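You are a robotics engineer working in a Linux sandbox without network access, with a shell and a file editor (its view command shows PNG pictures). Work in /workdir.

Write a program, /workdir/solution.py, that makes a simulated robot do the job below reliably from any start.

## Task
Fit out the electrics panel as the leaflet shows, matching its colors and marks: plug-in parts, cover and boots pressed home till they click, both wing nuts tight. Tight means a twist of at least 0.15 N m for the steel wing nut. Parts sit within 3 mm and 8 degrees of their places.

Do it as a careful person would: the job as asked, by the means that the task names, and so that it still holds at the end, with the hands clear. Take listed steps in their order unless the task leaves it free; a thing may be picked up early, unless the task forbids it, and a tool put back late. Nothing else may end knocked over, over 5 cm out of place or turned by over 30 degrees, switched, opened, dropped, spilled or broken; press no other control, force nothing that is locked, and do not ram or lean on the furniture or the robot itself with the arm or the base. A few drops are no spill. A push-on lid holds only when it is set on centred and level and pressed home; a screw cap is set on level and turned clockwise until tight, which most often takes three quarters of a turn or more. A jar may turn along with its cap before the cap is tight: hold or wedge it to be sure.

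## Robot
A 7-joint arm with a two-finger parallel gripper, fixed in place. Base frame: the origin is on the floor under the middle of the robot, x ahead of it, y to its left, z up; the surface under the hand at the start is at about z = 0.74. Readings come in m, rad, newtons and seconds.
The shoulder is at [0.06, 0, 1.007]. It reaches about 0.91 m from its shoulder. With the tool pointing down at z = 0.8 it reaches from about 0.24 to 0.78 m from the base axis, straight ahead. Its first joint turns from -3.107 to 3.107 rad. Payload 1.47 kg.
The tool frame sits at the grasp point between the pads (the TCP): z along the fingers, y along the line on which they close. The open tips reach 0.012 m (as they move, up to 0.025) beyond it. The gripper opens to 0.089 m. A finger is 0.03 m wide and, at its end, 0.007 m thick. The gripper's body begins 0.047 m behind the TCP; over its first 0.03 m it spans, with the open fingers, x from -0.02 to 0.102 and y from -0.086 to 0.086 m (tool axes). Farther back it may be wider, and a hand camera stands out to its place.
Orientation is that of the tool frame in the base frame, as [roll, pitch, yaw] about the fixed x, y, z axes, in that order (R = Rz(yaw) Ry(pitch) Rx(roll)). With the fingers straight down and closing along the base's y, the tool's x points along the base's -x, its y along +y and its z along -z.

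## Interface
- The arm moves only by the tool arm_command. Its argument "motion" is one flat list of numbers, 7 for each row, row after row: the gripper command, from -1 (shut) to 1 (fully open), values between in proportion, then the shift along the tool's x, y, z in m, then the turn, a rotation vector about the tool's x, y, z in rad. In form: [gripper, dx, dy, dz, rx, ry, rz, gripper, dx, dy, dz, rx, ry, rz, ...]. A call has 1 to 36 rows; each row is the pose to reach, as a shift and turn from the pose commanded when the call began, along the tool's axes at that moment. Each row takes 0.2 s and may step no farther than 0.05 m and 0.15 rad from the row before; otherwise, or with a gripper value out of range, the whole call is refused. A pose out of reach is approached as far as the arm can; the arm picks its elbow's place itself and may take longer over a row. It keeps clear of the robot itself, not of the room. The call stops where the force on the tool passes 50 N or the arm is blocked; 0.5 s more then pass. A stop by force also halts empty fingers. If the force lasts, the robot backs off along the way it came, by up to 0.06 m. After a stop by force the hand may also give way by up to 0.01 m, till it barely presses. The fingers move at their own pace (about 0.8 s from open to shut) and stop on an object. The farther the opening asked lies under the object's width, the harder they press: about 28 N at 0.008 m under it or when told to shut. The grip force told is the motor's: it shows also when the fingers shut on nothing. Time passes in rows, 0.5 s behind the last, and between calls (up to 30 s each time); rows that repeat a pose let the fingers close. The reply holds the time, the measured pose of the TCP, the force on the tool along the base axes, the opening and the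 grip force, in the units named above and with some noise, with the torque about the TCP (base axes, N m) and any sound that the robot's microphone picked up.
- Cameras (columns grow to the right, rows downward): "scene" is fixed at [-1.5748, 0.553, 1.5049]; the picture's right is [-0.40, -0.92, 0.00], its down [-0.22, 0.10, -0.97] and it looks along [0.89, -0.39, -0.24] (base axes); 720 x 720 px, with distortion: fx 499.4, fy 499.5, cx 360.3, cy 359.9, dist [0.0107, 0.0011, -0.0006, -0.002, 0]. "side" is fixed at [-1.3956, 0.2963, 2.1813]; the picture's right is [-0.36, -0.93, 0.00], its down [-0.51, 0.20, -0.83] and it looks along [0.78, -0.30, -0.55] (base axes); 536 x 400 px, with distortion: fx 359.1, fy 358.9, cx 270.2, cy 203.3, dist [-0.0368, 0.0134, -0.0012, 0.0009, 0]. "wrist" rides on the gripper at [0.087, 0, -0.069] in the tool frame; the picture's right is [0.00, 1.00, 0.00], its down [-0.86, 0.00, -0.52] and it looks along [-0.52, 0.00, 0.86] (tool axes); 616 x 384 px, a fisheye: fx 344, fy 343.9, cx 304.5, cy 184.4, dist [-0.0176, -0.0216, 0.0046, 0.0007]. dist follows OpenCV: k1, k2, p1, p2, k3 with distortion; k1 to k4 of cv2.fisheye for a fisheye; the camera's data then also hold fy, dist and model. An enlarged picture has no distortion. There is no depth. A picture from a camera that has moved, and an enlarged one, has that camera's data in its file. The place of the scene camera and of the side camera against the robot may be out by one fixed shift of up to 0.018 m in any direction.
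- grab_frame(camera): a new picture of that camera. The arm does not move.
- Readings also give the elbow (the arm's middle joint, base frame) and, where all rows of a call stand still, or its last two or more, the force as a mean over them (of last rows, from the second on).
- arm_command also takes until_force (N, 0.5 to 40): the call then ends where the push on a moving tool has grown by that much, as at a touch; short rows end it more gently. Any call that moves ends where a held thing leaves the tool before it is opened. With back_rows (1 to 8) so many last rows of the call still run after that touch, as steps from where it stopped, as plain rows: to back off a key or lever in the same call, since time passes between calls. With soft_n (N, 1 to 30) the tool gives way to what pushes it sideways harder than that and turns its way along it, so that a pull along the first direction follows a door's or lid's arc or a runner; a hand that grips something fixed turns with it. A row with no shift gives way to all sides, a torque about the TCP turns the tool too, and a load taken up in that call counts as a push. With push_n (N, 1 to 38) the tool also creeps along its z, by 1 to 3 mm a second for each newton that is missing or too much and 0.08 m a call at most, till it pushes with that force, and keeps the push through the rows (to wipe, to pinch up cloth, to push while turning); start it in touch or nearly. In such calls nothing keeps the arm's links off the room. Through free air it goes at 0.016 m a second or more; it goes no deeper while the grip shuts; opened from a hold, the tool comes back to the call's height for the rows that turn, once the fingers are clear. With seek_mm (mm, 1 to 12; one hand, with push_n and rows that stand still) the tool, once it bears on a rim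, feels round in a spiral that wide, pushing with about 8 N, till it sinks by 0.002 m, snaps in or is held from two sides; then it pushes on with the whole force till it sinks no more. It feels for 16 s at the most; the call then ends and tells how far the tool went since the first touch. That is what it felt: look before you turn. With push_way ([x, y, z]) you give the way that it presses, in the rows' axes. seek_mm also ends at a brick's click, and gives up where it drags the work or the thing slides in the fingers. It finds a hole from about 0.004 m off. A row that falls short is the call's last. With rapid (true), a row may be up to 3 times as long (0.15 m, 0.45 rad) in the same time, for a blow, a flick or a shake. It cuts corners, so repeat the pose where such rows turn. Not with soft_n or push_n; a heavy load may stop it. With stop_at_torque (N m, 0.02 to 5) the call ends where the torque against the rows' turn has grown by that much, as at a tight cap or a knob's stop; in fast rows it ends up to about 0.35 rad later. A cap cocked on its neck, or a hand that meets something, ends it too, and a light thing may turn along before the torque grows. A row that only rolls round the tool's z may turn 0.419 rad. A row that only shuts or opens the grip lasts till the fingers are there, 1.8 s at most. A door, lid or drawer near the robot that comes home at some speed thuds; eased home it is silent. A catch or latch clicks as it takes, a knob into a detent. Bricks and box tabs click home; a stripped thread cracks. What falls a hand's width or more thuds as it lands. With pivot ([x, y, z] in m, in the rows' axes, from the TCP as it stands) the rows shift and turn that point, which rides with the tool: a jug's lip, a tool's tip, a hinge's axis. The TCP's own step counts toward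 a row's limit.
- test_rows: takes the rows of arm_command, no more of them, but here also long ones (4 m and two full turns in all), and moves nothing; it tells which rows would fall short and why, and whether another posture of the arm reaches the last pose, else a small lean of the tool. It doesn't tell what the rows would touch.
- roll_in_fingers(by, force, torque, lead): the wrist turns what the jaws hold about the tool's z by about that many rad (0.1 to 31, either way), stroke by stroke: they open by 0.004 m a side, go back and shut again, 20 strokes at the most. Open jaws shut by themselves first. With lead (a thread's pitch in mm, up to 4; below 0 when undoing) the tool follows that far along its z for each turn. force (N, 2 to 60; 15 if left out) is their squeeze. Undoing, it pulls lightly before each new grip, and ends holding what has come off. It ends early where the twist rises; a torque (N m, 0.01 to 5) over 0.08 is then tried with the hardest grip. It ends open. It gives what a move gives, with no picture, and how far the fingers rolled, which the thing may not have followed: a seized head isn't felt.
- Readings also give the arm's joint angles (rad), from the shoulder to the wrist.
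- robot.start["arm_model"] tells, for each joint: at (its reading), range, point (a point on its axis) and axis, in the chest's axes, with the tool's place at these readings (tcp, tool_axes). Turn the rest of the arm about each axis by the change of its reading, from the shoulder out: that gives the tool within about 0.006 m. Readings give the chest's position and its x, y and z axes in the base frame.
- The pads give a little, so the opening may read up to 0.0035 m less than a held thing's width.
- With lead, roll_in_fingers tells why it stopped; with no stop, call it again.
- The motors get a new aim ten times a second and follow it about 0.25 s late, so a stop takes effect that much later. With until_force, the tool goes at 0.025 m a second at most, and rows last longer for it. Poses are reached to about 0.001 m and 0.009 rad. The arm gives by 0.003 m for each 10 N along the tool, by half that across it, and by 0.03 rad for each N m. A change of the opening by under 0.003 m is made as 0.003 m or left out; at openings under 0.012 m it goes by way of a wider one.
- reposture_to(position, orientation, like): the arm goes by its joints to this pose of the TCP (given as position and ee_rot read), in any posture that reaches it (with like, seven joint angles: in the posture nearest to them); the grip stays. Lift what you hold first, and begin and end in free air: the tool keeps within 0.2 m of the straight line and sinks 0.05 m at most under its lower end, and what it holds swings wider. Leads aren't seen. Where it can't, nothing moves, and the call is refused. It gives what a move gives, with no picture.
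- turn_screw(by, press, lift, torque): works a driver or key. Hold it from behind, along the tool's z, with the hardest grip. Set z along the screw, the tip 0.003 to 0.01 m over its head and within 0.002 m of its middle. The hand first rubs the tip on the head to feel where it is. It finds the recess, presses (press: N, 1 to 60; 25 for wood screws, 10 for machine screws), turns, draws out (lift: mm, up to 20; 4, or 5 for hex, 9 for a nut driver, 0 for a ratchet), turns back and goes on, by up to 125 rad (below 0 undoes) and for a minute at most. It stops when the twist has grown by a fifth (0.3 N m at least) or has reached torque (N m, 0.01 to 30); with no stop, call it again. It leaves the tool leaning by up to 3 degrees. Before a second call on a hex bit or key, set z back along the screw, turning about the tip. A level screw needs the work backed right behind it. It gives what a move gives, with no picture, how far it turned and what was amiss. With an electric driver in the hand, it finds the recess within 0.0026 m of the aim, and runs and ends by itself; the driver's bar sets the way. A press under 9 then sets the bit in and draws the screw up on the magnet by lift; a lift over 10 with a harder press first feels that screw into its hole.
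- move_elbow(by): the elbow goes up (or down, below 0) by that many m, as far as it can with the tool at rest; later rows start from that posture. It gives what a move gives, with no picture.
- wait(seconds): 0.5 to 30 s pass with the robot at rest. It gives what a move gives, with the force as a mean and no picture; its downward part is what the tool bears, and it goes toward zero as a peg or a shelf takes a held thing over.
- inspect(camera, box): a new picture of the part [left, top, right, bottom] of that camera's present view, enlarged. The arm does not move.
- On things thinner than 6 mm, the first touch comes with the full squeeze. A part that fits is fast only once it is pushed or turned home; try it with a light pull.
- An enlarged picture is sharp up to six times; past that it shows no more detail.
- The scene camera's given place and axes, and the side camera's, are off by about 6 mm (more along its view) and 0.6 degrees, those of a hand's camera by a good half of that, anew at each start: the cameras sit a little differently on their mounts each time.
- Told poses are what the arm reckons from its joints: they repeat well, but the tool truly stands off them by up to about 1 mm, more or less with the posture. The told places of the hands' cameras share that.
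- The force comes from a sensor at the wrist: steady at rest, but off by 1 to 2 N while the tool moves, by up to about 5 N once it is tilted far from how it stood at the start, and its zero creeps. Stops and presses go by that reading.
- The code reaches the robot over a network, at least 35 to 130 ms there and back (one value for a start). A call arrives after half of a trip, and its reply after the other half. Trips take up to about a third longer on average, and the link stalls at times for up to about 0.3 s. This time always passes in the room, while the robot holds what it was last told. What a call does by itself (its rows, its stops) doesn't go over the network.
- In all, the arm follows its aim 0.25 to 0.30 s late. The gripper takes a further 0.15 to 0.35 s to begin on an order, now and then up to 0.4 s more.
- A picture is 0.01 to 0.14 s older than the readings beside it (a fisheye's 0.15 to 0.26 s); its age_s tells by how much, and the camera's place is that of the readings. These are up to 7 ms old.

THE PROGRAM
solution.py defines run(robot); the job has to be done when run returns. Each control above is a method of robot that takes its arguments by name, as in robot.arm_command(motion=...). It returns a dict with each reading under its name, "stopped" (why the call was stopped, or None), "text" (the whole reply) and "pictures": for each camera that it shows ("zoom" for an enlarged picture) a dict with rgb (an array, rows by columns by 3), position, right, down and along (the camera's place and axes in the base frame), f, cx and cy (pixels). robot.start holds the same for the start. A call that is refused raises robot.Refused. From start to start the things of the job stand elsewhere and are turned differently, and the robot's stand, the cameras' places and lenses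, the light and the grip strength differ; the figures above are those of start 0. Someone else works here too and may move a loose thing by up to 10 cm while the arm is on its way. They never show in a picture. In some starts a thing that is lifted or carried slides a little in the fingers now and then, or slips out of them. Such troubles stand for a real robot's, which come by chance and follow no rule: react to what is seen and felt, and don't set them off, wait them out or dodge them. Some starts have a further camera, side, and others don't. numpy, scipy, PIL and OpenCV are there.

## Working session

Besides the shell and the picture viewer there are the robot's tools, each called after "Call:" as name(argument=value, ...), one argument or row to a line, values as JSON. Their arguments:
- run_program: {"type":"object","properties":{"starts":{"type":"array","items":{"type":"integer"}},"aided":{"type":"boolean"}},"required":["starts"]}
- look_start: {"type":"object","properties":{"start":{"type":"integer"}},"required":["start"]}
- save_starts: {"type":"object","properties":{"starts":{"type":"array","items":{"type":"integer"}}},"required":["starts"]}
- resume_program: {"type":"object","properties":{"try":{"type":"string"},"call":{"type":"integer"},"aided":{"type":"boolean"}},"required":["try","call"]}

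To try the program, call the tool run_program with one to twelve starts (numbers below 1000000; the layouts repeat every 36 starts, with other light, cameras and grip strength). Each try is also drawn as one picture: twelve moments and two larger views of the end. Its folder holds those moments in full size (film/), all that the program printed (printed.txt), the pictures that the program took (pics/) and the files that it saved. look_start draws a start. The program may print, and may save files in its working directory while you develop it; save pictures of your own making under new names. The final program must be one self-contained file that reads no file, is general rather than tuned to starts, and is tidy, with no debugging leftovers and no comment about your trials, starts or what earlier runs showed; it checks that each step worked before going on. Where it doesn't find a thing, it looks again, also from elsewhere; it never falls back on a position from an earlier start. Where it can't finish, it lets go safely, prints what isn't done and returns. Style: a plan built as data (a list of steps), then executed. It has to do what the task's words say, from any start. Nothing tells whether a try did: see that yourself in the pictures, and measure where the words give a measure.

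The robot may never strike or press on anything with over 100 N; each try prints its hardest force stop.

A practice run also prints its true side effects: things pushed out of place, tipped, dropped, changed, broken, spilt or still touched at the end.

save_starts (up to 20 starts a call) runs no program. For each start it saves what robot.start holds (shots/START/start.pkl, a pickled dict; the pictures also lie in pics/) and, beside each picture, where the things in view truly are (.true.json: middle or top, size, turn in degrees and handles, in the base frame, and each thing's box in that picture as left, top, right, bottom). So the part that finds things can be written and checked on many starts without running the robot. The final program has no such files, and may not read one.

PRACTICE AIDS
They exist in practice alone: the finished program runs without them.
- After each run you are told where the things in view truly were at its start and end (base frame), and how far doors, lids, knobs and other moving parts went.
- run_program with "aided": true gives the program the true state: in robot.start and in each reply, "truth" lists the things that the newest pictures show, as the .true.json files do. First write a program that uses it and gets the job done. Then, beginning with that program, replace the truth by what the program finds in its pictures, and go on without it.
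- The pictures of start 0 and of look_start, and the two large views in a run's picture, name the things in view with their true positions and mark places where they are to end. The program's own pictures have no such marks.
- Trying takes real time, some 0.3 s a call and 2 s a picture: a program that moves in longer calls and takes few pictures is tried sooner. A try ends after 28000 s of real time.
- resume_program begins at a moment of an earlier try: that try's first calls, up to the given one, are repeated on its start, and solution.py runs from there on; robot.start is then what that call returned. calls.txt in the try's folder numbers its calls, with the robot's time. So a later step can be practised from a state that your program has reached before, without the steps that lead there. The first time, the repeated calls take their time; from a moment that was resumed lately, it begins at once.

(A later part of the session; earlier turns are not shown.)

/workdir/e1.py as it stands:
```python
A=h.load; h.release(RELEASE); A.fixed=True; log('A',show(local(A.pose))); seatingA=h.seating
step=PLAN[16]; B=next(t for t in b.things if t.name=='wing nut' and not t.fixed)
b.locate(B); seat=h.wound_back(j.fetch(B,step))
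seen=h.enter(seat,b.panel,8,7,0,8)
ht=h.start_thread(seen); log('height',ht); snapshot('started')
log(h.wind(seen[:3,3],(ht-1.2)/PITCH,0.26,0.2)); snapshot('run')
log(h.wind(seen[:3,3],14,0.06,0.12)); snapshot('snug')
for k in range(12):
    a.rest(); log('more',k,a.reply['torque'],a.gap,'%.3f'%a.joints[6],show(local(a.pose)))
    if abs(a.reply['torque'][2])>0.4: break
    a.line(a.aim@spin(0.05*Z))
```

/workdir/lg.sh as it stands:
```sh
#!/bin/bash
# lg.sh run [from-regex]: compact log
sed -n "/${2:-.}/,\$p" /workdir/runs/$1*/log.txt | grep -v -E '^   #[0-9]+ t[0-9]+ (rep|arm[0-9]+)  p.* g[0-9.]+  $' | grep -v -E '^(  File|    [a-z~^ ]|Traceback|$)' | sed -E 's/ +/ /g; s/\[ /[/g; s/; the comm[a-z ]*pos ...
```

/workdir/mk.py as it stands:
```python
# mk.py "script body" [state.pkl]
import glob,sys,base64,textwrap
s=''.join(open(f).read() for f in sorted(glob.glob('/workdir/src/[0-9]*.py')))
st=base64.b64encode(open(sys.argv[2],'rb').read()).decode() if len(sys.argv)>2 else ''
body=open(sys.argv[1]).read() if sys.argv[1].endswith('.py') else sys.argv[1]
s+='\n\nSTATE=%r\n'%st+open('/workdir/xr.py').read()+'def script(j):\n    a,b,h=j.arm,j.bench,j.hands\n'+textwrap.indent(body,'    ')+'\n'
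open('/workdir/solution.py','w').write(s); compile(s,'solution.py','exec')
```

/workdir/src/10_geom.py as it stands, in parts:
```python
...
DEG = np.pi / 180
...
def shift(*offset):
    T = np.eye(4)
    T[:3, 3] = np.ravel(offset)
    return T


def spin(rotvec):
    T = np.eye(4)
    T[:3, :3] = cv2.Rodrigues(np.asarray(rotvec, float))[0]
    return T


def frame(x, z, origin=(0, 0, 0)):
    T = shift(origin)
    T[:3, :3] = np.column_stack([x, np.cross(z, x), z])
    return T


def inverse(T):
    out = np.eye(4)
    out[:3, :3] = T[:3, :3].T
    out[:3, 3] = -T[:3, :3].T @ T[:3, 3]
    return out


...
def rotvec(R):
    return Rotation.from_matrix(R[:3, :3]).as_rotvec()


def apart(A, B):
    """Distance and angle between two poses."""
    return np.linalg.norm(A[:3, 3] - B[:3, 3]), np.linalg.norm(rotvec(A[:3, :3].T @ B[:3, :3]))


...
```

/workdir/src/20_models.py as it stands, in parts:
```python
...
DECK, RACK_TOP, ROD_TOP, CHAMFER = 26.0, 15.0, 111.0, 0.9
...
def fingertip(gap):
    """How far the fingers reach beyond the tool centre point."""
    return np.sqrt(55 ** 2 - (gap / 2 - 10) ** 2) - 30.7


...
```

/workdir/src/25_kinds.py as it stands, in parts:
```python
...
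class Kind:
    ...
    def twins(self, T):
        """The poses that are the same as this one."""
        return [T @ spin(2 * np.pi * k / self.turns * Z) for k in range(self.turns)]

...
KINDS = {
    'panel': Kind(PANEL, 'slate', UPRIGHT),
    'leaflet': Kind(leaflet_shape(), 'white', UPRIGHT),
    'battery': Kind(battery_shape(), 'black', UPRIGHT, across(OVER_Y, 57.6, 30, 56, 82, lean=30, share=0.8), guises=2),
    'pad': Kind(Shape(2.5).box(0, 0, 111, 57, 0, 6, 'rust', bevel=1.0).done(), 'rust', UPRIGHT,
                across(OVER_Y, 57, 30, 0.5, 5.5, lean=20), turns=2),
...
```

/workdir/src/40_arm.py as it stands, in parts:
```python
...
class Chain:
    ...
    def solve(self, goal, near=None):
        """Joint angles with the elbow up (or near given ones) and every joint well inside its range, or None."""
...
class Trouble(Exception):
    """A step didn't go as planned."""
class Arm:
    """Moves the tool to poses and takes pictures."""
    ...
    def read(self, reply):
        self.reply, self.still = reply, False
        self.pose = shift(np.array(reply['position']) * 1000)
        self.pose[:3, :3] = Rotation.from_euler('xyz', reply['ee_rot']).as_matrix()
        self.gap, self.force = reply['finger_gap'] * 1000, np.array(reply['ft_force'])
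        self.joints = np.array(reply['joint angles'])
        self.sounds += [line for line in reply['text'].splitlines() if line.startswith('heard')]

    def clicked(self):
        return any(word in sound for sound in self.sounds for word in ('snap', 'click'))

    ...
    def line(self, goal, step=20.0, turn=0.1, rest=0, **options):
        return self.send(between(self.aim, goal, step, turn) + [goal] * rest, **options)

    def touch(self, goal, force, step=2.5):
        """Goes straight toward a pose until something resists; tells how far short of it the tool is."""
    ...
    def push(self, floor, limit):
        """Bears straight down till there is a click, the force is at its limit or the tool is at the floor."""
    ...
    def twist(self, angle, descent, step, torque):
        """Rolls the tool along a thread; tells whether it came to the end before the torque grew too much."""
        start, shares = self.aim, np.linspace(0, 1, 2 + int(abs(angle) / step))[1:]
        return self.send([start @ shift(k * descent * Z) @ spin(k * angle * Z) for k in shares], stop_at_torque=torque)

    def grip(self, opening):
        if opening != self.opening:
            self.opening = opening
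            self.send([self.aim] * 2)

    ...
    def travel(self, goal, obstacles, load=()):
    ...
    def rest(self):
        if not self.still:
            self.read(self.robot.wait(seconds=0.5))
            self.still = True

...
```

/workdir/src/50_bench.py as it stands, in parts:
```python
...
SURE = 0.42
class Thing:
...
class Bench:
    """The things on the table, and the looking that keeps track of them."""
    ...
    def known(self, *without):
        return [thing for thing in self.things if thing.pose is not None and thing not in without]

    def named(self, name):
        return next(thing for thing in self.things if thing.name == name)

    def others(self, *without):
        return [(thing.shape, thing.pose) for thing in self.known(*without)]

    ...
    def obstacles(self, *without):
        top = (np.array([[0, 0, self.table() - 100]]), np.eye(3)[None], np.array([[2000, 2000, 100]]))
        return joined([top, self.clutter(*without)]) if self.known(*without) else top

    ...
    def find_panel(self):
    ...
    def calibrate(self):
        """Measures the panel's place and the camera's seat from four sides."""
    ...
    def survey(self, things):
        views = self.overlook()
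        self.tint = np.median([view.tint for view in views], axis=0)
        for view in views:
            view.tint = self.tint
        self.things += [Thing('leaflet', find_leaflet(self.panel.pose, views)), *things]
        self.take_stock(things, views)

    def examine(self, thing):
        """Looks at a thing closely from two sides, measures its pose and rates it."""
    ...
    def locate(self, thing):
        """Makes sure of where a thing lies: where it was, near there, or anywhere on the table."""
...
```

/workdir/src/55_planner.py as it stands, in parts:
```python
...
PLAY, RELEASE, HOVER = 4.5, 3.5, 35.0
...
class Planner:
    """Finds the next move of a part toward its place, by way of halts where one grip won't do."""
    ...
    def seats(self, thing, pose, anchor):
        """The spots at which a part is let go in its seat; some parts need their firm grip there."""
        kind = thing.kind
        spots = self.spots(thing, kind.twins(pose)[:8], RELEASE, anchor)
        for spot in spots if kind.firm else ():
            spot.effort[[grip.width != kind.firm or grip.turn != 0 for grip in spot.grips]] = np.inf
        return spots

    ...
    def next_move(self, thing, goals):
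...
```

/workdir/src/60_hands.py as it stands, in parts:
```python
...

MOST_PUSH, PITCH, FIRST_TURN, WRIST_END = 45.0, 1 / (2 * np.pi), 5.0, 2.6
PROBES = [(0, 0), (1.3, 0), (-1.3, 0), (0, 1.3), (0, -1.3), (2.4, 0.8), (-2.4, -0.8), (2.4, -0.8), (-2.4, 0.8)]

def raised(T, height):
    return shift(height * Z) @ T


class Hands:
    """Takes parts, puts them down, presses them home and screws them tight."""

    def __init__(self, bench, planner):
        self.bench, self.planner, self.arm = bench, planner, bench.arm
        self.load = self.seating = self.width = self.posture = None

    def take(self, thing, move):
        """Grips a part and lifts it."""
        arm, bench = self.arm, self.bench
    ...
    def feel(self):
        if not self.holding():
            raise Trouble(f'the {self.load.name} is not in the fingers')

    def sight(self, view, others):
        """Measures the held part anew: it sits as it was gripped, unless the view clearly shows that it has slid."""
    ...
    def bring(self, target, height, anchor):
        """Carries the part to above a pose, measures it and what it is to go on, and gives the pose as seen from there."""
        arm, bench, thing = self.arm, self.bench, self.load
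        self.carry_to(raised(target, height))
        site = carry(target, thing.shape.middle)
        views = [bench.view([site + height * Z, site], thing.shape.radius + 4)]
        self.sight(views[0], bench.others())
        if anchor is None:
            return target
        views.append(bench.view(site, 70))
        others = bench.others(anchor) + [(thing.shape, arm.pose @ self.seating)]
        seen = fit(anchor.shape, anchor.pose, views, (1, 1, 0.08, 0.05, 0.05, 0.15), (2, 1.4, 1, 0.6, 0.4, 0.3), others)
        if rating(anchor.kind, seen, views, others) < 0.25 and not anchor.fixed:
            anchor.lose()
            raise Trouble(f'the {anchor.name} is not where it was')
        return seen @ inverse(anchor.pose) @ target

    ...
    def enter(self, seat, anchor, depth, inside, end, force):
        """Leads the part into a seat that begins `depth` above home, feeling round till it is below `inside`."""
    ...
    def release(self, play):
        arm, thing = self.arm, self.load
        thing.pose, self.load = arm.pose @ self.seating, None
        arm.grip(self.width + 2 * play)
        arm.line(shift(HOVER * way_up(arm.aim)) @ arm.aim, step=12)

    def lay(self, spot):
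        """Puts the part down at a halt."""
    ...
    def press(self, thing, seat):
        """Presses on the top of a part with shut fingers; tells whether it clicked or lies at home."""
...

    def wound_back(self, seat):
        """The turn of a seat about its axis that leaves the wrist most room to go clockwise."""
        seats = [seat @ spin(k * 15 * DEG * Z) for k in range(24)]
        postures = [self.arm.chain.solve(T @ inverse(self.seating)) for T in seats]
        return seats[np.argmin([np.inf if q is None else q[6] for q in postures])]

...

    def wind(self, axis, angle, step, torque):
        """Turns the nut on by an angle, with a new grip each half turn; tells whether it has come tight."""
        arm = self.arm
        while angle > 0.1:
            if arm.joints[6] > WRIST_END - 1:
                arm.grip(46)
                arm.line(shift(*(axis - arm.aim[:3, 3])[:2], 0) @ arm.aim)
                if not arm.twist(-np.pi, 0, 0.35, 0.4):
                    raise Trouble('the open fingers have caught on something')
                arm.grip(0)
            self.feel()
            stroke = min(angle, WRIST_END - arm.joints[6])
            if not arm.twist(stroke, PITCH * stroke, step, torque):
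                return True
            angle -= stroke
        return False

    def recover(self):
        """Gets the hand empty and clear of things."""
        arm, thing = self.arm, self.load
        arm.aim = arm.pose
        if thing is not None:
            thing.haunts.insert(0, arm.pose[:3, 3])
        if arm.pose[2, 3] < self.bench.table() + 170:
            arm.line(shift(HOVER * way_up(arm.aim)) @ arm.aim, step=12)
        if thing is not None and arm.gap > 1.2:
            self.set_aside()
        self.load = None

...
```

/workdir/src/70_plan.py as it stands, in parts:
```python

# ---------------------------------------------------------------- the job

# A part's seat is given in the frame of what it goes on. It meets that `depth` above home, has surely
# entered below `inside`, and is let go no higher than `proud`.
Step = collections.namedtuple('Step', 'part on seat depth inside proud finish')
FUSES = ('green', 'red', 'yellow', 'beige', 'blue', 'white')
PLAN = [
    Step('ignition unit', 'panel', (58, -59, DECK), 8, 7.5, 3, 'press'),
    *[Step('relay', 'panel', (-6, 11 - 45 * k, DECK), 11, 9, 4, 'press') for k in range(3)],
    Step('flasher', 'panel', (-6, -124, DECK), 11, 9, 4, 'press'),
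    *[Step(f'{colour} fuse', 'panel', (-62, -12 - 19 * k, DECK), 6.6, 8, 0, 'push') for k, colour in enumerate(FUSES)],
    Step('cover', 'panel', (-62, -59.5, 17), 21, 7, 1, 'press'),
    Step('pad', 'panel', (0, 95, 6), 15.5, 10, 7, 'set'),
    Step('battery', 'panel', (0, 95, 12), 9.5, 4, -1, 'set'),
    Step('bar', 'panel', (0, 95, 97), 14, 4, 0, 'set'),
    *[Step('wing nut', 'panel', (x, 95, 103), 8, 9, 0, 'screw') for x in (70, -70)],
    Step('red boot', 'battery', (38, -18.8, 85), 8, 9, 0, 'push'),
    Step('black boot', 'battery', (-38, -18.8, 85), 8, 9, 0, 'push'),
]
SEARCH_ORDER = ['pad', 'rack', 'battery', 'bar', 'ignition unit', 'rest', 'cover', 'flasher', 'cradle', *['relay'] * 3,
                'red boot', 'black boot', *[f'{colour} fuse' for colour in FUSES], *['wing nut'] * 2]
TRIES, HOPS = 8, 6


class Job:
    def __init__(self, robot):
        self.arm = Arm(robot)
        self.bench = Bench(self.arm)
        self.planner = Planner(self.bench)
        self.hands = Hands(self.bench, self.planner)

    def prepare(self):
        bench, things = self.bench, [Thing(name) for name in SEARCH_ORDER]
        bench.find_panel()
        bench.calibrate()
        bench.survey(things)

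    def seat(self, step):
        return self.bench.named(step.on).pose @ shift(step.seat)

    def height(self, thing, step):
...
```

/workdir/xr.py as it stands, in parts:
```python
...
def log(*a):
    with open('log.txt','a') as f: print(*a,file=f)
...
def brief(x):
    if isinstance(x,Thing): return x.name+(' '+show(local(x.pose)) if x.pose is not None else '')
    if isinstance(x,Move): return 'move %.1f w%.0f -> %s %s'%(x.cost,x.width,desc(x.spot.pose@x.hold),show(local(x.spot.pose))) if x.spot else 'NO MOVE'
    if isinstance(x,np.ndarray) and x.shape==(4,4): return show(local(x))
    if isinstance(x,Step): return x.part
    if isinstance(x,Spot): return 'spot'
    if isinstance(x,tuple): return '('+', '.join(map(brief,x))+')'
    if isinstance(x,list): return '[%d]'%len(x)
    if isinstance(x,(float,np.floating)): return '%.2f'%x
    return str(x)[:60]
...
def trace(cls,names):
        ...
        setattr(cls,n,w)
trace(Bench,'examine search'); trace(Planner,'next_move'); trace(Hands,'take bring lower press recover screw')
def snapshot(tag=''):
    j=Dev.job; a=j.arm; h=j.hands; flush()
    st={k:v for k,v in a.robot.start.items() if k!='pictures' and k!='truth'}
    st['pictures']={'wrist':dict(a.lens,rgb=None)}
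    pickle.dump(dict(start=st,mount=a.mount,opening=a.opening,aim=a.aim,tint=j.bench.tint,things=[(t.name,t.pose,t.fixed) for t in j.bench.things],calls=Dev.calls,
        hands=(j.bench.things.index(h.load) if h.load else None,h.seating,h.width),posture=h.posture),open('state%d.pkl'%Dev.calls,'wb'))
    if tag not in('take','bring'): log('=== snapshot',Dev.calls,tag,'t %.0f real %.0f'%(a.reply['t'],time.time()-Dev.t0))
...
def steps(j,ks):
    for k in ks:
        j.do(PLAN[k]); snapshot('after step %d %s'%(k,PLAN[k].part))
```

View /workdir/m.png

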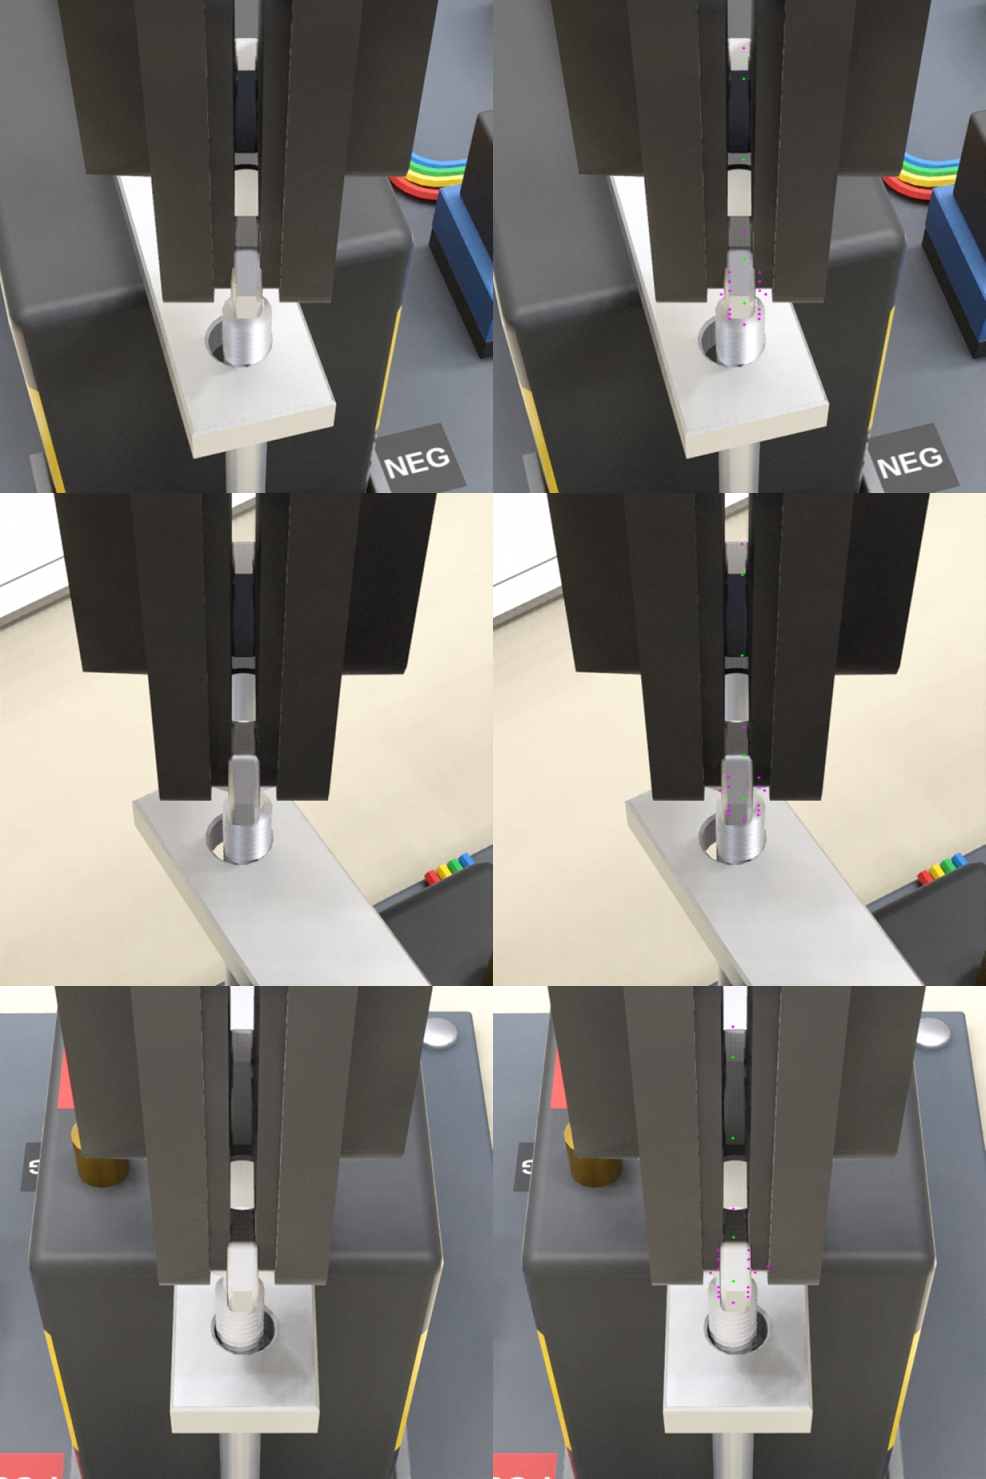

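```bash
cd /workdir && python3 - <<'EOF'
s=open('src/60_hands.py').read()
def rep(a,b):
    global s
    assert s.count(a)==1,a
    s=s.replace(a,b)
rep('''        self.sight(views[0], bench.others())
''','''        if self.width != thing.kind.firm:
            self.sight(views[0], bench.others())
''')
rep("self.load = self.seating = self.width = self.posture = None","self.load = self.seating = self.width = self.posture = None\n        self.merits = np.zeros(2)")
open('src/60_hands.py','w').write(s)
s=open('e1.py').read()
s='step=PLAN[16]; B=h.load; seat=h.wound_back(j.seat(step))\n'+s[s.index('seen=h.enter'):]
open('e1.py','w').write(s)
EOF
python3 mk.py e1.py runs/038_start1/state843.pkl
```

```text
(no output)
```

Call:
resume_program(
  try="038_start1",
  call=843,
)

```text
start 1: the program ran to its end; ended at 1439 s after 96 calls; force stops 0; side effects: panel nut0 is still touched; picture: runs/039_start1/film.png
truly, at the start (base frame, m): battery pad middle [0.507, 0.358, 0.758], turned -92.0 degrees; small battery middle [0.563, 0.208, 0.786], turned -113.0 degrees; hold-down bar middle [0.504, 0.292, 0.758], turned -92.0 degrees; steel wing nut middle [0.309, 0.287, 0.746], turned 128.0 degrees; red terminal boot middle [0.396, 0.163, 0.747], turned 134.0 degrees; steel wing nut middle [0.299, 0.011, 0.746], turned 117.0 degrees; black terminal boot middle [0.33, 0.398, 0.747], turned -21.0 degrees; beige fuse middle [0.634, -0.175, 0.743], turned 16.0 degrees; red fuse middle [0.481, -0.365, 0.743], turned 152.0 degrees; blue fuse middle [0.423, -0.449, 0.743], turned -61.0 degrees; yellow fuse middle [0.29, -0.052, 0.743], turned 4.0 degrees; white fuse middle [0.374, -0.133, 0.749], turned -142.0 degrees; green fuse middle [0.504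, -0.165, 0.749], turned -115.0 degrees; relay middle [0.398, -0.276, 0.754], turned 54.0 degrees; relay middle [0.573, -0.24, 0.754], turned -140.0 degrees; relay middle [0.371, -0.514, 0.754], turned 125.0 degrees
truly, at the end (base frame, m): battery pad middle [0.471, 0.062, 0.749], turned -90.0 degrees; small battery middle [0.471, 0.061, 0.798], turned -90.0 degrees; hold-down bar middle [0.471, 0.063, 0.84], turned 90.0 degrees; steel wing nut middle [0.4, 0.062, 0.851], turned -58.0 degrees; red terminal boot middle [0.396, 0.163, 0.747], turned 134.0 degrees; steel wing nut middle [0.54, 0.062, 0.852], turned 44.0 degrees; black terminal boot middle [0.33, 0.398, 0.747], turned -21.0 degrees; beige fuse middle [0.634, -0.175, 0.743], turned 16.0 degrees; yellow fuse middle [0.29, -0.052, 0.743], turned 4.0 degrees; white fuse middle [0.374, -0.133, 0.749], turned -142.0 degrees; green fuse middle [0.409, -0.045, 0.769], turned -90.0 degrees; relay middle [0.464, -0.022, 0.773], turned -90.0 degrees; relay middle [0.464, -0.067, 0.773], turned -90.0 degrees; relay middle [0.464, -0.112, 0.773], turned -90.0 degrees; flasher middle [0.464, -0.157, 0.776], turned -88.0 degrees; ignition unit middle [0.528, -0.092, 0.772], turned -90.0 degrees
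```

```bash
cd /workdir && ./lg.sh 039 | tail -70
```

```text
bring() -> p[-69.9 95. 103. ] r[0. 0. -15.] in-hand change p[0. 0. 0.] r[0. 0. 0.] kept 0.00 slid 0.00 cpu0.8
 #851 t1255 arm5 {'until_force': 8} p[-71.3 94.6 142.7] F[-2.8 -0.5 1.3] M[-0.04 0.06 0.04] g2.8 row 4: FORCE 
lower() -> 5.32 cpu0.0
 #854 t1262 arm21 {'stop_at_torque': 0.2} p[-70.8 94.1 142.1] F[-4.4 -2.9 4.8] M[0.03 0.06 0.03] g2.8 
height 4.520316959113416
=== snapshot 856 started t 1264 real 39
 #859 t1269 arm9 {'stop_at_torque': 0.4} p[-69.6 94.8 142.4] F[-0.1 0.1 -0.1] M[-0.01 -0.01 0.02] g45.9 
 #861 t1275 arm14 {'stop_at_torque': 0.2} p[-71.3 94.1 141.7] F[-2.9 -0.7 1.2] M[0. -0.04 0.04] g2.8 
 #864 t1280 arm9 {'stop_at_torque': 0.4} p[-70. 94.9 142.1] F[-0.2 0.2 0. ] M[-0.03 -0.03 0. ] g45.9 
 #866 t1285 arm13 {'stop_at_torque': 0.2} p[-71.4 93.9 141.2] F[-5.4 -2.9 2.9] M[0.07 -0.11 0.04] g2.8 
 #869 t1291 arm9 {'stop_at_torque': 0.4} p[-70. 95. 140.9] F[-0.3 0.1 0. ] M[-0.02 -0.04 0.01] g45.9 
 #871 t1296 arm13 {'stop_at_torque': 0.2} p[-71.2 94. 140.3] F[-4.8 -3.2 2.4] M[0.01 -0.06 0.04] g2.8 
 #874 t1301 arm9 {'stop_at_torque': 0.4} p[-69.9 95.1 140.5] F[-0.1 0. 0.1] M[0. -0.03 0.01] g45.9 
 #876 t1306 arm13 {'stop_at_torque': 0.2} p[-71.7 93.8 140.1] F[-4.3 -3.4 2.5] M[-0.07 0.09 0.03] g2.8 
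 #879 t1312 arm9 {'stop_at_torque': 0.4} p[-70.1 95. 140.5] F[-0.2 0.1 0.1] M[-0.02 -0.02 0.01] g45.9 
 #881 t1317 arm13 {'stop_at_torque': 0.2} p[-71.5 94. 139.6] F[-4.9 -2.4 2.5] M[0.03 -0.11 0.05] g2.8 
 #884 t1323 arm9 {'stop_at_torque': 0.4} p[-69.8 94.4 139.6] F[0. 0. 0.] M[-0.01 0.01 0.01] g45.9 
 #886 t1328 arm13 {'stop_at_torque': 0.2} p[-71.3 94. 139. ] F[-5.4 -3.4 3.3] M[-0.01 -0.06 0.04] g2.8 
 #889 t1334 arm9 {'stop_at_torque': 0.4} p[-69.6 95.2 139. ] F[-0.2 0.2 0.2] M[-0.03 -0.04 0.01] g45.9 
 #891 t1338 arm7 {'stop_at_torque': 0.2} p[-70.3 93.8 138.5] F[0.1 -2.8 0.1] M[-0.09 0. 0.05] g2.8 
False
=== snapshot 891 run t 1338 real 120
 #892 t1344 arm26 {'stop_at_torque': 0.12} p[-71.5 94. 138.4] F[-5.1 -3.4 3.4] M[-0.07 0.13 0.03] g2.8 
 #895 t1349 arm9 {'stop_at_torque': 0.4} p[-69.5 94.8 138.6] F[0.6 0. 0.2] M[0. 0.08 0.02] g45.9 
 #897 t1359 arm36 {'stop_at_torque': 0.12} p[-70.7 93.5 138. ] F[-2. -3.8 1.4] M[-0.04 0.07 0.02] g2.8 
 #898 t1363 arm16 {'stop_at_torque': 0.12} p[-71.7 93.8 137.7] F[-4.9 -3.6 2.5] M[-0.07 0.08 0.03] g2.8 
 #901 t1369 arm9 {'stop_at_torque': 0.4} p[-69.8 95.1 138.2] F[-0.1 0.2 0.3] M[-0.02 -0.02 0.02] g45.9 
 #903 t1378 arm36 {'stop_at_torque': 0.12} p[-70.5 93.6 137.7] F[-1.7 -3.1 1.5] M[0. 0.03 0.05] g2.8 
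 #904 t1382 arm17 {'stop_at_torque': 0.12} p[-71.6 93.9 137.4] F[-4.6 -3.5 2.5] M[-0.09 0.12 0.04] g2.8 
 #907 t1388 arm9 {'stop_at_torque': 0.4} p[-69.8 94.5 137.3] F[-0.2 0.1 0. ] M[-0.01 -0.04 0.01] g45.9 
 #909 t1399 arm36 {'stop_at_torque': 0.12} p[-70.6 93.9 137.2] F[-1.5 -3.1 0.9] M[-0.04 0.01 0.04] g2.8 
 #910 t1403 arm17 {'stop_at_torque': 0.12} p[-71.4 94. 136.9] F[-5.3 -3.8 3. ] M[0.08 -0.09 0.05] g2.8 
 #913 t1408 arm9 {'stop_at_torque': 0.4} p[-69.7 95. 137.3] F[0. -0.1 0.3] M[0.01 -0.01 0. ] g45.9 
 #915 t1415 arm36 {'stop_at_torque': 0.12} p[-70. 94.1 137.1] F[-0.3 -0.6 0.4] M[0. 0. -0.08] g3.1 row 21: the torque grew by the amount asked 
True
=== snapshot 915 snug t 1415 real 228
more 0 [-0.03, -0.03, -0.03] 3.1 0.532 p[-70. 94.1 137.1] r[179.9 0. -24.8]
more 1 [-0.06, -0.09, 0.08] 3.1 0.579 p[-70. 94.1 137.1] r[179.9 0. -27.6]
more 2 [-0.01, -0.04, 0.1] 3.1 0.625 p[-70.1 94.1 137. ] r[179.9 -0.1 -30.3]
more 3 [0.01, -0.01, 0.1] 3.1 0.674 p[-70.1 94. 137. ] r[179.9 -0.1 -33.2]
more 4 [-0.02, -0.05, 0.09] 3.1 0.719 p[-70.1 94. 137. ] r[179.9 -0.1 -35.9]
more 5 [-0.05, -0.05, 0.12] 3.1 0.770 p[-70.1 94. 137. ] r[179.9 -0.1 -38.8]
more 6 [0.0, 0.03, 0.12] 3.1 0.817 p[-70.2 94. 137. ] r[179.9 -0.2 -41.7]
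more 7 [0.02, -0.02, 0.12] 3.1 0.866 p[-70.2 93.9 137. ] r[179.9 -0.1 -44.6]
more 8 [0.05, 0.03, 0.14] 3.1 0.908 p[-70.2 93.9 137. ] r[179.8 -0.1 -47.2]
more 9 [-0.04, -0.02, 0.17] 3.1 0.955 p[-70.2 93.8 137. ] r[179.8 0. -50.2]
more 10 [0.05, 0.04, 0.15] 3.1 1.004 p[-70.2 93.8 137. ] r[179.8 0.2 -53.2]
more 11 [0.03, 0.02, 0.16] 3.1 1.044 p[-70.2 93.7 137. ] r[179.8 0.2 -55.7]
=== snapshot 939 end t 1439 real 295
```

```bash
cd /workdir && python3 - <<'EOF'
s=open('src/60_hands.py').read()
def rep(a,b):
    global s
    assert s.count(a)==1,a
    s=s.replace(a,b)
rep('''    def wind(self, axis, angle, step, torque):''','''    def wind(self, angle, step, torque):''')
rep('''                arm.grip(46)
                arm.line(shift(*(axis - arm.aim[:3, 3])[:2], 0) @ arm.aim)
''','''                pulled = (arm.pose - arm.aim)[:2, 3]
                arm.grip(46)
                arm.line(shift(*pulled / 2, 0) @ arm.aim)
''')
open('src/60_hands.py','w').write(s)
EOF
cat > e1.py <<'EOF'
def curve(n,step,top):
    for k in range(n):
        if a.joints[6]>2.7:
            a.grip(46); a.twist(-np.pi,0,0.35,0.4); a.grip(0)
        a.line(a.aim@shift(0,0,PITCH*step)@spin(step*Z),turn=0.15,rest=2)
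        log('more',k,a.reply['torque'][2],a.force,a.gap,'%.2f'%a.joints[6],a.sounds[-1:])
        if abs(a.reply['torque'][2])>top: break
def goto(T):
    goal=min((t@inverse(h.seating) for t in KINDS['wing nut'].twins(T)),key=lambda g:(lambda q:9 if q is None else q[6])(a.chain.solve(g)))
    a.grip(16); a.travel(raised(goal,30),b.obstacles()); a.line(goal,step=8); a.grip(0); log('at',a.gap,a.force,a.reply['torque'])
B=h.load; A=next(t for t in b.things if t.name=='wing nut' and t.fixed)
curve(14,0.12,0.42)
a.twist(-1.5,-1.5*PITCH,0.2,1); log('backed',a.reply['torque'])
h.release(RELEASE); B.fixed=True; PB=B.pose
h.load=A; goto(A.pose)
curve(60,0.14,0.42); h.release(RELEASE); PA=A.pose
h.load=B; goto(PB); curve(30,0.14,0.42); h.release(RELEASE)
h.load=A; goto(PA); snapshot('both'); curve(40,0.1,1.5); h.release(RELEASE)
EOF
python3 mk.py e1.py runs/039_start1/state939.pkl
```

```text
(no output)
```

Call:
resume_program(
  try="039_start1",
  call=939,
)

```text
start 1: the program ran to its end; ended at 1592 s after 106 calls; force stops 0; side effects: none; picture: runs/040_start1/film.png
truly, at the start (base frame, m): battery pad middle [0.507, 0.358, 0.758], turned -92.0 degrees; small battery middle [0.563, 0.208, 0.786], turned -113.0 degrees; hold-down bar middle [0.504, 0.292, 0.758], turned -92.0 degrees; steel wing nut middle [0.309, 0.287, 0.746], turned 128.0 degrees; red terminal boot middle [0.396, 0.163, 0.747], turned 134.0 degrees; steel wing nut middle [0.299, 0.011, 0.746], turned 117.0 degrees; black terminal boot middle [0.33, 0.398, 0.747], turned -21.0 degrees; beige fuse middle [0.634, -0.175, 0.743], turned 16.0 degrees; red fuse middle [0.481, -0.365, 0.743], turned 152.0 degrees; blue fuse middle [0.423, -0.449, 0.743], turned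 -61.0 degrees; yellow fuse middle [0.29, -0.052, 0.743], turned 4.0 degrees; white fuse middle [0.374, -0.133, 0.749], turned -142.0 degrees; green fuse middle [0.504, -0.165, 0.749], turned -115.0 degrees; relay middle [0.398, -0.276, 0.754], turned 54.0 degrees; relay middle [0.573, -0.24, 0.754], turned -140.0 degrees; relay middle [0.371, -0.514, 0.754], turned 125.0 degrees
truly, at the end (base frame, m): battery pad middle [0.471, 0.062, 0.749], turned -90.0 degrees; small battery middle [0.471, 0.061, 0.798], turned -90.0 degrees; hold-down bar middle [0.471, 0.063, 0.84], turned 90.0 degrees; steel wing nut middle [0.4, 0.062, 0.851], turned -47.0 degrees; red terminal boot middle [0.396, 0.163, 0.747], turned 134.0 degrees; steel wing nut middle [0.54, 0.062, 0.851], turned 150.0 degrees; black terminal boot middle [0.33, 0.398, 0.747], turned -21.0 degrees; beige fuse middle [0.634, -0.175, 0.743], turned 16.0 degrees; yellow fuse middle [0.29, -0.052, 0.743], turned 4.0 degrees; white fuse middle [0.374, -0.133, 0.749], turned -142.0 degrees; green fuse middle [0.409, -0.045, 0.769], turned -90.0 degrees; relay middle [0.464, -0.022, 0.773], turned -90.0 degrees; relay middle [0.464, -0.067, 0.773], turned -90.0 degrees; relay middle [0.464, -0.112, 0.773], turned -90.0 degrees; flasher middle [0.464, -0.157, 0.776], turned -88.0 degrees; ignition unit middle [0.528, -0.092, 0.772], turned -90.0 degrees
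```

```bash
cd /workdir && ./lg.sh 040 | cut -c1-110 | grep -v "^ #.*stop_at" | sed 's/more//; s/\[\]//' | paste - - | tail -75
```

```text
 0 0.27 [-0.5 -0.8 0.2] 3.1 1.20 	 1 0.35 [-0.9 -0.7 0. ] 3.1 1.32 
 2 0.36 [-2.4 -4.3 0.7] 3.1 1.43 	 3 0.48 [-2. -3.5 0. ] 3.6 1.54 
backed [0.01, -0.08, -0.01]	at 2.8 [-0.5 0.3 -0.2] [0.02, 0.0, 0.01]
 0 0.01 [-0.1 0.5 0. ] 2.8 -0.47 	 1 0.02 [0. 0.1 0. ] 2.8 -0.33 
 2 0.01 [-0.1 0.3 -0.2] 2.8 -0.20 	 3 0.01 [-0.2 0.4 0. ] 2.8 -0.05 
 4 0.02 [-0.1 -0.2 -0.1] 2.8 0.09 	 5 0.03 [-0.1 0. 0. ] 2.8 0.22 
 6 0.02 [0.1 0.4 -0.1] 2.8 0.36 	 7 0.03 [-0.1 -0.1 -0.3] 2.8 0.50 
 8 0.0 [0. 0.2 0. ] 2.8 0.64 	 9 0.01 [-0.2 0.6 -0.1] 2.8 0.77 
 10 0.01 [-0.1 -0.1 -0.1] 2.8 0.92 	 11 0.04 [-0.2 0. -0.3] 2.8 1.05 
 12 0.04 [-0.3 0.4 0.1] 2.8 1.19 	 13 0.01 [0.1 0. 0.1] 2.8 1.33 
 14 0.02 [0.1 0. -0.1] 2.8 1.46 	 15 0.01 [-0.1 0.3 0.1] 2.8 1.60 
 16 0.01 [0.4 -0.1 -0.2] 2.8 1.74 	 17 0.03 [0.7 -0.3 -3.2] 2.8 1.88 
 18 0.0 [0.6 0.3 -3.4] 2.8 2.02 	 19 0.02 [0.2 -0.1 -3.5] 2.8 2.15 
 20 0.02 [0.3 -0.3 -3.4] 2.8 2.30 	 21 0.02 [-0.1 0.4 -3.4] 2.8 2.43 
 22 0.03 [0.2 0.2 -3.5] 2.8 2.57 	 23 0.03 [0. -0.3 -3.6] 2.8 2.71 
 24 0.02 [-0.1 0. -0.1] 2.8 -0.26 	 25 0.01 [-0.1 0.5 -0.1] 2.8 -0.12 
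 26 0.02 [-0.1 -0.1 -0.1] 2.8 0.02 	 27 0.01 [-0.2 0. 0. ] 2.8 0.16 
 28 0.01 [-0.1 0.1 -0.2] 2.8 0.29 	 29 0.09 [-1.2 0.1 1.7] 3.1 0.43 
 30 0.14 [-2. -0.1 1.4] 3.1 0.57 	 31 0.67 [1.2 -0.6 -0.1] 3.9 0.69 
at 2.8 [-1.3 -0.2 0.5] [0.0, -0.18, 0.05]	 0 0.09 [1.1 0.2 -0.1] 3.1 0.31 
 1 0.15 [-0.2 -0.1 0.6] 3.1 0.45 	 2 0.16 [0.3 -0.5 -0.1] 3.1 0.58 
 3 0.23 [1.3 -0.6 -0.2] 3.1 0.71 	 4 0.42 [-0.2 -0.2 0. ] 3.1 0.84 
 5 0.53 [0.6 -2.9 -0.2] 3.6 0.97 	at 3.6 [-0.9 0.5 1.7] [0.07, 0.18, 0.56]
=== snapshot 1003 both t 1537 real 121	 0 0.81 [0.8 -0.7 -0.1] 6.4 -2.37 
 1 0.88 [0.7 -0.7 0. ] 9.2 -2.27 	 2 0.94 [-2. 0. 0.8] 12.3 -2.17 
 3 0.94 [-4.4 2.3 0.8] 15.100000000000001 -2.07 	 4 0.93 [-3.6 3.7 0.7] 17.9 -1.97 
 5 0.92 [-4.4 3.9 1.2] 20.400000000000002 -1.88 	 6 0.91 [-4.5 5.5 1.1] 22.4 -1.77 
 7 0.87 [-4.7 6.8 1. ] 24.9 -1.68 	 8 0.85 [-4.3 9. 0.7] 26.3 -1.58 
 9 0.79 [-3.1 11.4 0. ] 26.9 -1.48 	 10 0.67 [-3.5 15.4 -0.1] 25.2 -1.38 
 11 -0.14 [-19.3 12. 4.5] 10.4 -1.26 	 12 -0.05 [-20.2 10.9 6. ] 10.9 -1.15 
 13 -0.04 [-18.6 9.7 5. ] 10.9 -1.05 	 14 -0.04 [-17.7 9.5 4.9] 10.9 -0.96 
 15 -0.04 [-17.9 8.9 5. ] 10.9 -0.87 	 16 -0.05 [-17.6 7.3 4.9] 10.4 -0.76 
 17 -0.03 [-15.2 3. 4.5] 8.1 -0.67 	 18 0.03 [-13.6 4.4 3.7] 7.6 -0.57 
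 19 0.02 [-13.7 4.3 4. ] 7.6 -0.46 	 20 -0.01 [-12.2 5.8 3.1] 7.3 -0.37 
 21 0.05 [-11.2 5.9 2.7] 7.3 -0.26 	 22 0.07 [-9.9 6.9 2.3] 7.3 -0.17 
 23 0.08 [-10.5 7.2 2. ] 7.3 -0.07 	 24 0.09 [-9.1 7.6 1.3] 6.7 0.03 
 25 0.1 [-8.1 8.5 0.8] 6.7 0.12 	 26 0.29 [-5.7 8.4 0.1] 6.7 0.22 
 27 0.73 [-5.2 7.7 0.2] 5.8999999999999995 0.30 	 28 0.24 [-3.8 6.7 0. ] 5.3 0.41 
 29 -0.09 [-12.6 6.6 5.7] 3.9 0.53 	 30 0.0 [-14. 5. 6.5] 2.8 0.63 
 31 0.63 [-13.6 4.1 6.7] 4.5 0.70 	 32 0.75 [-11.3 4.4 5.5] 7.3 0.80 
 33 0.79 [-11.7 5.1 5.7] 9.2 0.90 	 34 0.8 [-11.8 6.2 5.8] 11.5 1.00 
 35 0.8 [-11.8 6.7 5.6] 13.700000000000001 1.09 	 36 0.75 [-11.4 7.5 5.6] 15.7 1.19 
 37 0.75 [-12. 8.6 5.6] 17.6 1.29 	 38 0.08 [-23.1 7.8 11.9] 6.4 1.41 
 39 0.07 [-26.2 6.7 14.5] 6.4 1.50 	=== snapshot 1045 end t 1592 real 229
```

```bash
cd /workdir && python3 - <<'EOF'
s=open('src/60_hands.py').read()
def rep(a,b):
    global s
    assert s.count(a)==1,a
    s=s.replace(a,b)
i,k=s.index("    def wound_back"),s.index("    def recover")
s=s[:i]+s[k:]
rep('''MOST_PUSH, PITCH, FIRST_TURN, WRIST_END = 45.0, 1 / (2 * np.pi), 5.0, 2.6
''','''MOST_PUSH = 45.0
''')
rep('''"""Takes parts, puts them down, presses them home and screws them tight."""''','''"""Takes parts, puts them down and presses them home."""''')
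rep('''        arm.aim = arm.pose
        if thing is not None:
''','''        arm.aim = arm.pose
        if thing is not None and thing.fixed:
            return self.release(RELEASE)
        if thing is not None:
''')
open('src/60_hands.py','w').write(s)

open('src/65_wrench.py','w').write('''

PITCH, WRIST_END = 1 / (2 * np.pi), 2.6
NUT_HOLD = frame(X, -Z, (0, 0, 11 + fingertip(2.9)))


class Wrench:
    """Turns a wing nut that the fingers hold by its wings."""

    def __init__(self, hands):
        self.hands, self.arm = hands, hands.arm

    def wound_back(self, poses, hold):
        """That pose of the nut at which the wrist has most room to go clockwise."""
        postures = [self.arm.chain.solve(T @ hold) for T in poses]
        return poses[np.argmin([np.inf if q is None else q[6] for q in postures])]

    def grasp(self, nut):
        """Takes hold of a nut that is on its rod."""
        arm, hands = self.arm, self.hands
        goal = self.wound_back(nut.kind.twins(nut.pose), NUT_HOLD) @ NUT_HOLD
        arm.grip(16)
        arm.travel(raised(goal, HOVER), hands.bench.obstacles())
        arm.line(raised(goal, 12))
        if arm.touch(goal, 6, step=4) > 2.5:
            raise Trouble('something is in the way of the fingers at the wing nut')
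        arm.grip(0)
        hands.load, hands.width, hands.seating = nut, nut.kind.firm, inverse(NUT_HOLD)
        hands.feel()

    def room(self):
        """How far the wrist may still turn, after a new grip if it is near its end."""
        arm, hands = self.arm, self.hands
        if arm.joints[6] > WRIST_END - 0.8:
            axis = ((arm.aim + arm.pose) / 2 @ hands.seating)[:2, 3]
            arm.grip(46)
            arm.line(frame(arm.aim[:3, 0], -Z, np.r_[axis, (arm.aim @ hands.seating)[2, 3]] + NUT_HOLD[:3, 3]))
            hands.seating = inverse(NUT_HOLD)
            if not arm.twist(-np.pi, 0, 0.35, 0.4):
                raise Trouble('the open fingers have caught on something')
            arm.grip(0)
            hands.feel()
        return WRIST_END - arm.joints[6]

    def start(self):
        """Turns the nut that rests on its rod until a light pull shows that the thread has taken it."""
        arm = self.arm
        start, angle = raised(arm.aim, -1.5), WRIST_END - arm.joints[6]
        for _ in range(3):
            arm.rest()
            zero = arm.force[2]
            arm.line(start)
            if not arm.twist(angle, PITCH * angle, 0.25, 0.25):
                raise Trouble('the wing nut binds on its rod')
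            arm.line(raised(arm.aim, 3.2), rest=3)
            self.hands.feel()
            if arm.force[2] - zero < -2:
                return arm.line(raised(arm.aim, -1.7))
            arm.line(raised(arm.aim, 3))
            arm.twist(-angle, 0, 0.3, 0.25)
        raise Trouble('the wing nut does not take its thread')

    def run_down(self, height):
        """Spins the nut down its rod to a height."""
        angle = ((self.arm.aim @ self.hands.seating)[2, 3] - height) / PITCH
        while angle > 0.1:
            stroke = min(angle, self.room())
            if not self.arm.twist(stroke, PITCH * stroke, 0.26, 0.25):
                return
            angle -= stroke

    def tighten(self, torque):
        """Turns the nut slowly until, at rest, it bears this twist."""
        arm = self.arm
        for _ in range(16):
            stroke = self.room()
            arm.rest()
            if arm.torque[2] < torque / 2 and arm.twist(stroke, PITCH * stroke, 0.07, torque / 2):
                continue
            for _ in range(8):
                arm.line(arm.aim @ spin(0.05 * Z), rest=2)
                if arm.torque[2] > torque:
                    return
        raise Trouble('the wing nut does not come tight')
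''')

s=open('src/40_arm.py').read()
rep('''        self.joints = np.array(reply['joint angles'])
''','''        self.torque, self.joints = np.array(reply['torque']), np.array(reply['joint angles'])
''')
open('src/40_arm.py','w').write(s)

open('src/70_plan.py','w').write('''

# ---------------------------------------------------------------- the job

# A part's seat is given in the frame of what it goes on. It meets that `depth` above home, has surely
# entered below `inside`, and is let go no higher than `proud`.
Fit = collections.namedtuple('Fit', 'part on seat depth inside proud finish')
# A nut is turned until it bears the torque, then undone by an angle.
Tighten = collections.namedtuple('Tighten', 'part on seat torque undo')

FUSES = ('green', 'red', 'yellow', 'beige', 'blue', 'white')
FAR_ROD, NEAR_ROD = (70, 95, 103), (-70, 95, 103)
PLAN = [
    Fit('ignition unit', 'panel', (58, -59, DECK), 8, 7.5, 3, 'press'),
    *[Fit('relay', 'panel', (-6, 11 - 45 * k, DECK), 11, 9, 4, 'press') for k in range(3)],
    Fit('flasher', 'panel', (-6, -124, DECK), 11, 9, 4, 'press'),
    *[Fit(f'{colour} fuse', 'panel', (-62, -12 - 19 * k, DECK), 6.6, 8, 0, 'push') for k, colour in enumerate(FUSES)],
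    Fit('cover', 'panel', (-62, -59.5, 17), 21, 7, 1, 'press'),
    Fit('pad', 'panel', (0, 95, 6), 15.5, 10, 7, 'set'),
    Fit('battery', 'panel', (0, 95, 12), 9.5, 4, -1, 'set'),
    Fit('bar', 'panel', (0, 95, 97), 14, 4, 0, 'set'),
    # One nut alone would tip the bar, so both are run down first and then tightened in turn.
    Fit('wing nut', 'panel', FAR_ROD, 8, 7.2, 0, 'screw'),
    Fit('wing nut', 'panel', NEAR_ROD, 8, 7.2, 0, 'screw'),
    Tighten('wing nut', 'panel', NEAR_ROD, 0.3, 1.5),
    *[Tighten('wing nut', 'panel', rod, 0.35, 0) for rod in (FAR_ROD, NEAR_ROD, FAR_ROD)],
    Fit('red boot', 'battery', (38, -18.8, 85), 8, 9, 0, 'push'),
    Fit('black boot', 'battery', (-38, -18.8, 85), 8, 9, 0, 'push'),
]
SEARCH_ORDER = ['pad', 'rack', 'battery', 'bar', 'ignition unit', 'rest', 'cover', 'flasher', 'cradle', *['relay'] * 3,
                'red boot', 'black boot', *[f'{colour} fuse' for colour in FUSES], *['wing nut'] * 2]
TRIES, HOPS = 8, 6


class Job:
    def __init__(self, robot):
        self.arm = Arm(robot)
        self.bench = Bench(self.arm)
        self.planner = Planner(self.bench)
        self.hands = Hands(self.bench, self.planner)
        self.wrench = Wrench(self.hands)

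    def persist(self, action, *arguments):
        """Does something, beginning anew with an empty hand each time it goes wrong."""
        for _ in range(TRIES):
            try:
                return action(*arguments)
            except Trouble as trouble:
                print(f'trying again: {trouble}')
                self.hands.recover()
        raise Trouble(f'it went wrong {TRIES} times')

    def prepare(self):
        self.bench.find_panel()
        self.bench.calibrate()
        self.bench.survey([Thing(name) for name in SEARCH_ORDER])

    def seat(self, step):
        return self.bench.named(step.on).pose @ shift(step.seat)

    def height(self, thing, step):
        """How high a part stands in its seat, or infinity if it is not in it."""
        offset = inverse(self.seat(step)) @ thing.pose
        turned = 0 if step.finish == 'screw' else min(np.linalg.norm(rotvec(T)) for T in thing.kind.twins(offset))
        square = np.hypot(*offset[:2, 3]) < 2.6 and offset[2, 2] > np.cos(8 * DEG) and turned < 9 * DEG
        return offset[2, 3] if square else np.inf

    def fetch(self, thing, step):
        """Gets a part into the hand, with a grip that serves to fit it; gives the seat that goes with this grip."""
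        bench, planner, hands = self.bench, self.planner, self.hands
        for _ in range(HOPS):
            goals = planner.seats(thing, raised(self.seat(step), step.proud), bench.named(step.on))
            move = planner.next_move(thing, goals)
            hands.take(thing, move)
            if move.spot in goals:
                return raised(move.spot.pose, -step.proud)
            hands.lay(move.spot)
            bench.locate(thing)
        raise Trouble(f'the {thing.name} does not come into the right grip')

    def insert(self, thing, step):
        """Leads a part into its seat and keeps hold of it; gives the seat as seen from there."""
        seat = self.fetch(thing, step)
        if step.finish == 'screw':
            seat = self.wrench.wound_back([seat @ spin(k * 15 * DEG * Z) for k in range(24)], inverse(self.hands.seating))
        return self.hands.enter(seat, self.bench.named(step.on), step.depth, step.inside, step.proud, 8)

    def fit(self, thing, step):
        bench, hands, arm = self.bench, self.hands, self.arm
        if thing.fixed:
            return
        if thing.name.endswith('fuse'):
            bench.locate(bench.named('rack'))
        bench.locate(thing)
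        seat, arm.sounds = self.seat(step), []
        if self.height(thing, step) > (2.5 if step.finish == 'set' else min(step.inside, step.depth)):
            seat = self.insert(thing, step)
        elif step.finish == 'screw':
            self.wrench.grasp(thing)
        if step.finish == 'screw':
            self.wrench.start()
            thing.fixed = True
            self.wrench.run_down(seat[2, 3] + 1.2)
            return hands.release(RELEASE)
        if hands.load and step.finish == 'push':
            arm.push((seat @ inverse(hands.seating))[2, 3] - 4, MOST_PUSH)
        if hands.load:
            hands.release(RELEASE)
        thing.pose = seat
        if step.finish == 'set':
            home = bench.examine(thing) > SURE and abs(self.height(thing, step)) < 2.5
        else:
            home = arm.clicked() or hands.press(thing, seat)
        if not home:
            raise Trouble(f'the {thing.name} is not home')
        thing.fixed = True

    def tighten(self, step):
        nut = min((thing for thing in self.bench.known() if thing.name == step.part),
                  key=lambda thing: apart(thing.pose, self.seat(step))[0])
        self.wrench.grasp(nut)
        self.wrench.tighten(step.torque)
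        if step.undo:
            self.arm.twist(-step.undo, -PITCH * step.undo, 0.2, 2.0)
        self.hands.release(RELEASE)

    def do(self, step):
        if isinstance(step, Tighten):
            return self.persist(self.tighten, step)
        thing = next(thing for thing in self.bench.things if thing.name == step.part and not thing.fixed)
        self.persist(self.fit, thing, step)
''')
s=open('xr.py').read()
rep("isinstance(x,Step)","isinstance(x,(Fit,Tighten))")
rep("trace(Hands,'take bring lower press recover screw')","trace(Hands,'take bring lower press recover'); trace(Wrench,'start tighten')")
open('xr.py','w').write(s)
EOF
cat > e1.py <<'EOF'
h.release(RELEASE)
steps(j,[19,20,21,22])
EOF
python3 mk.py e1.py runs/040_start1/state1003.pkl
```

```text
(no output)
```

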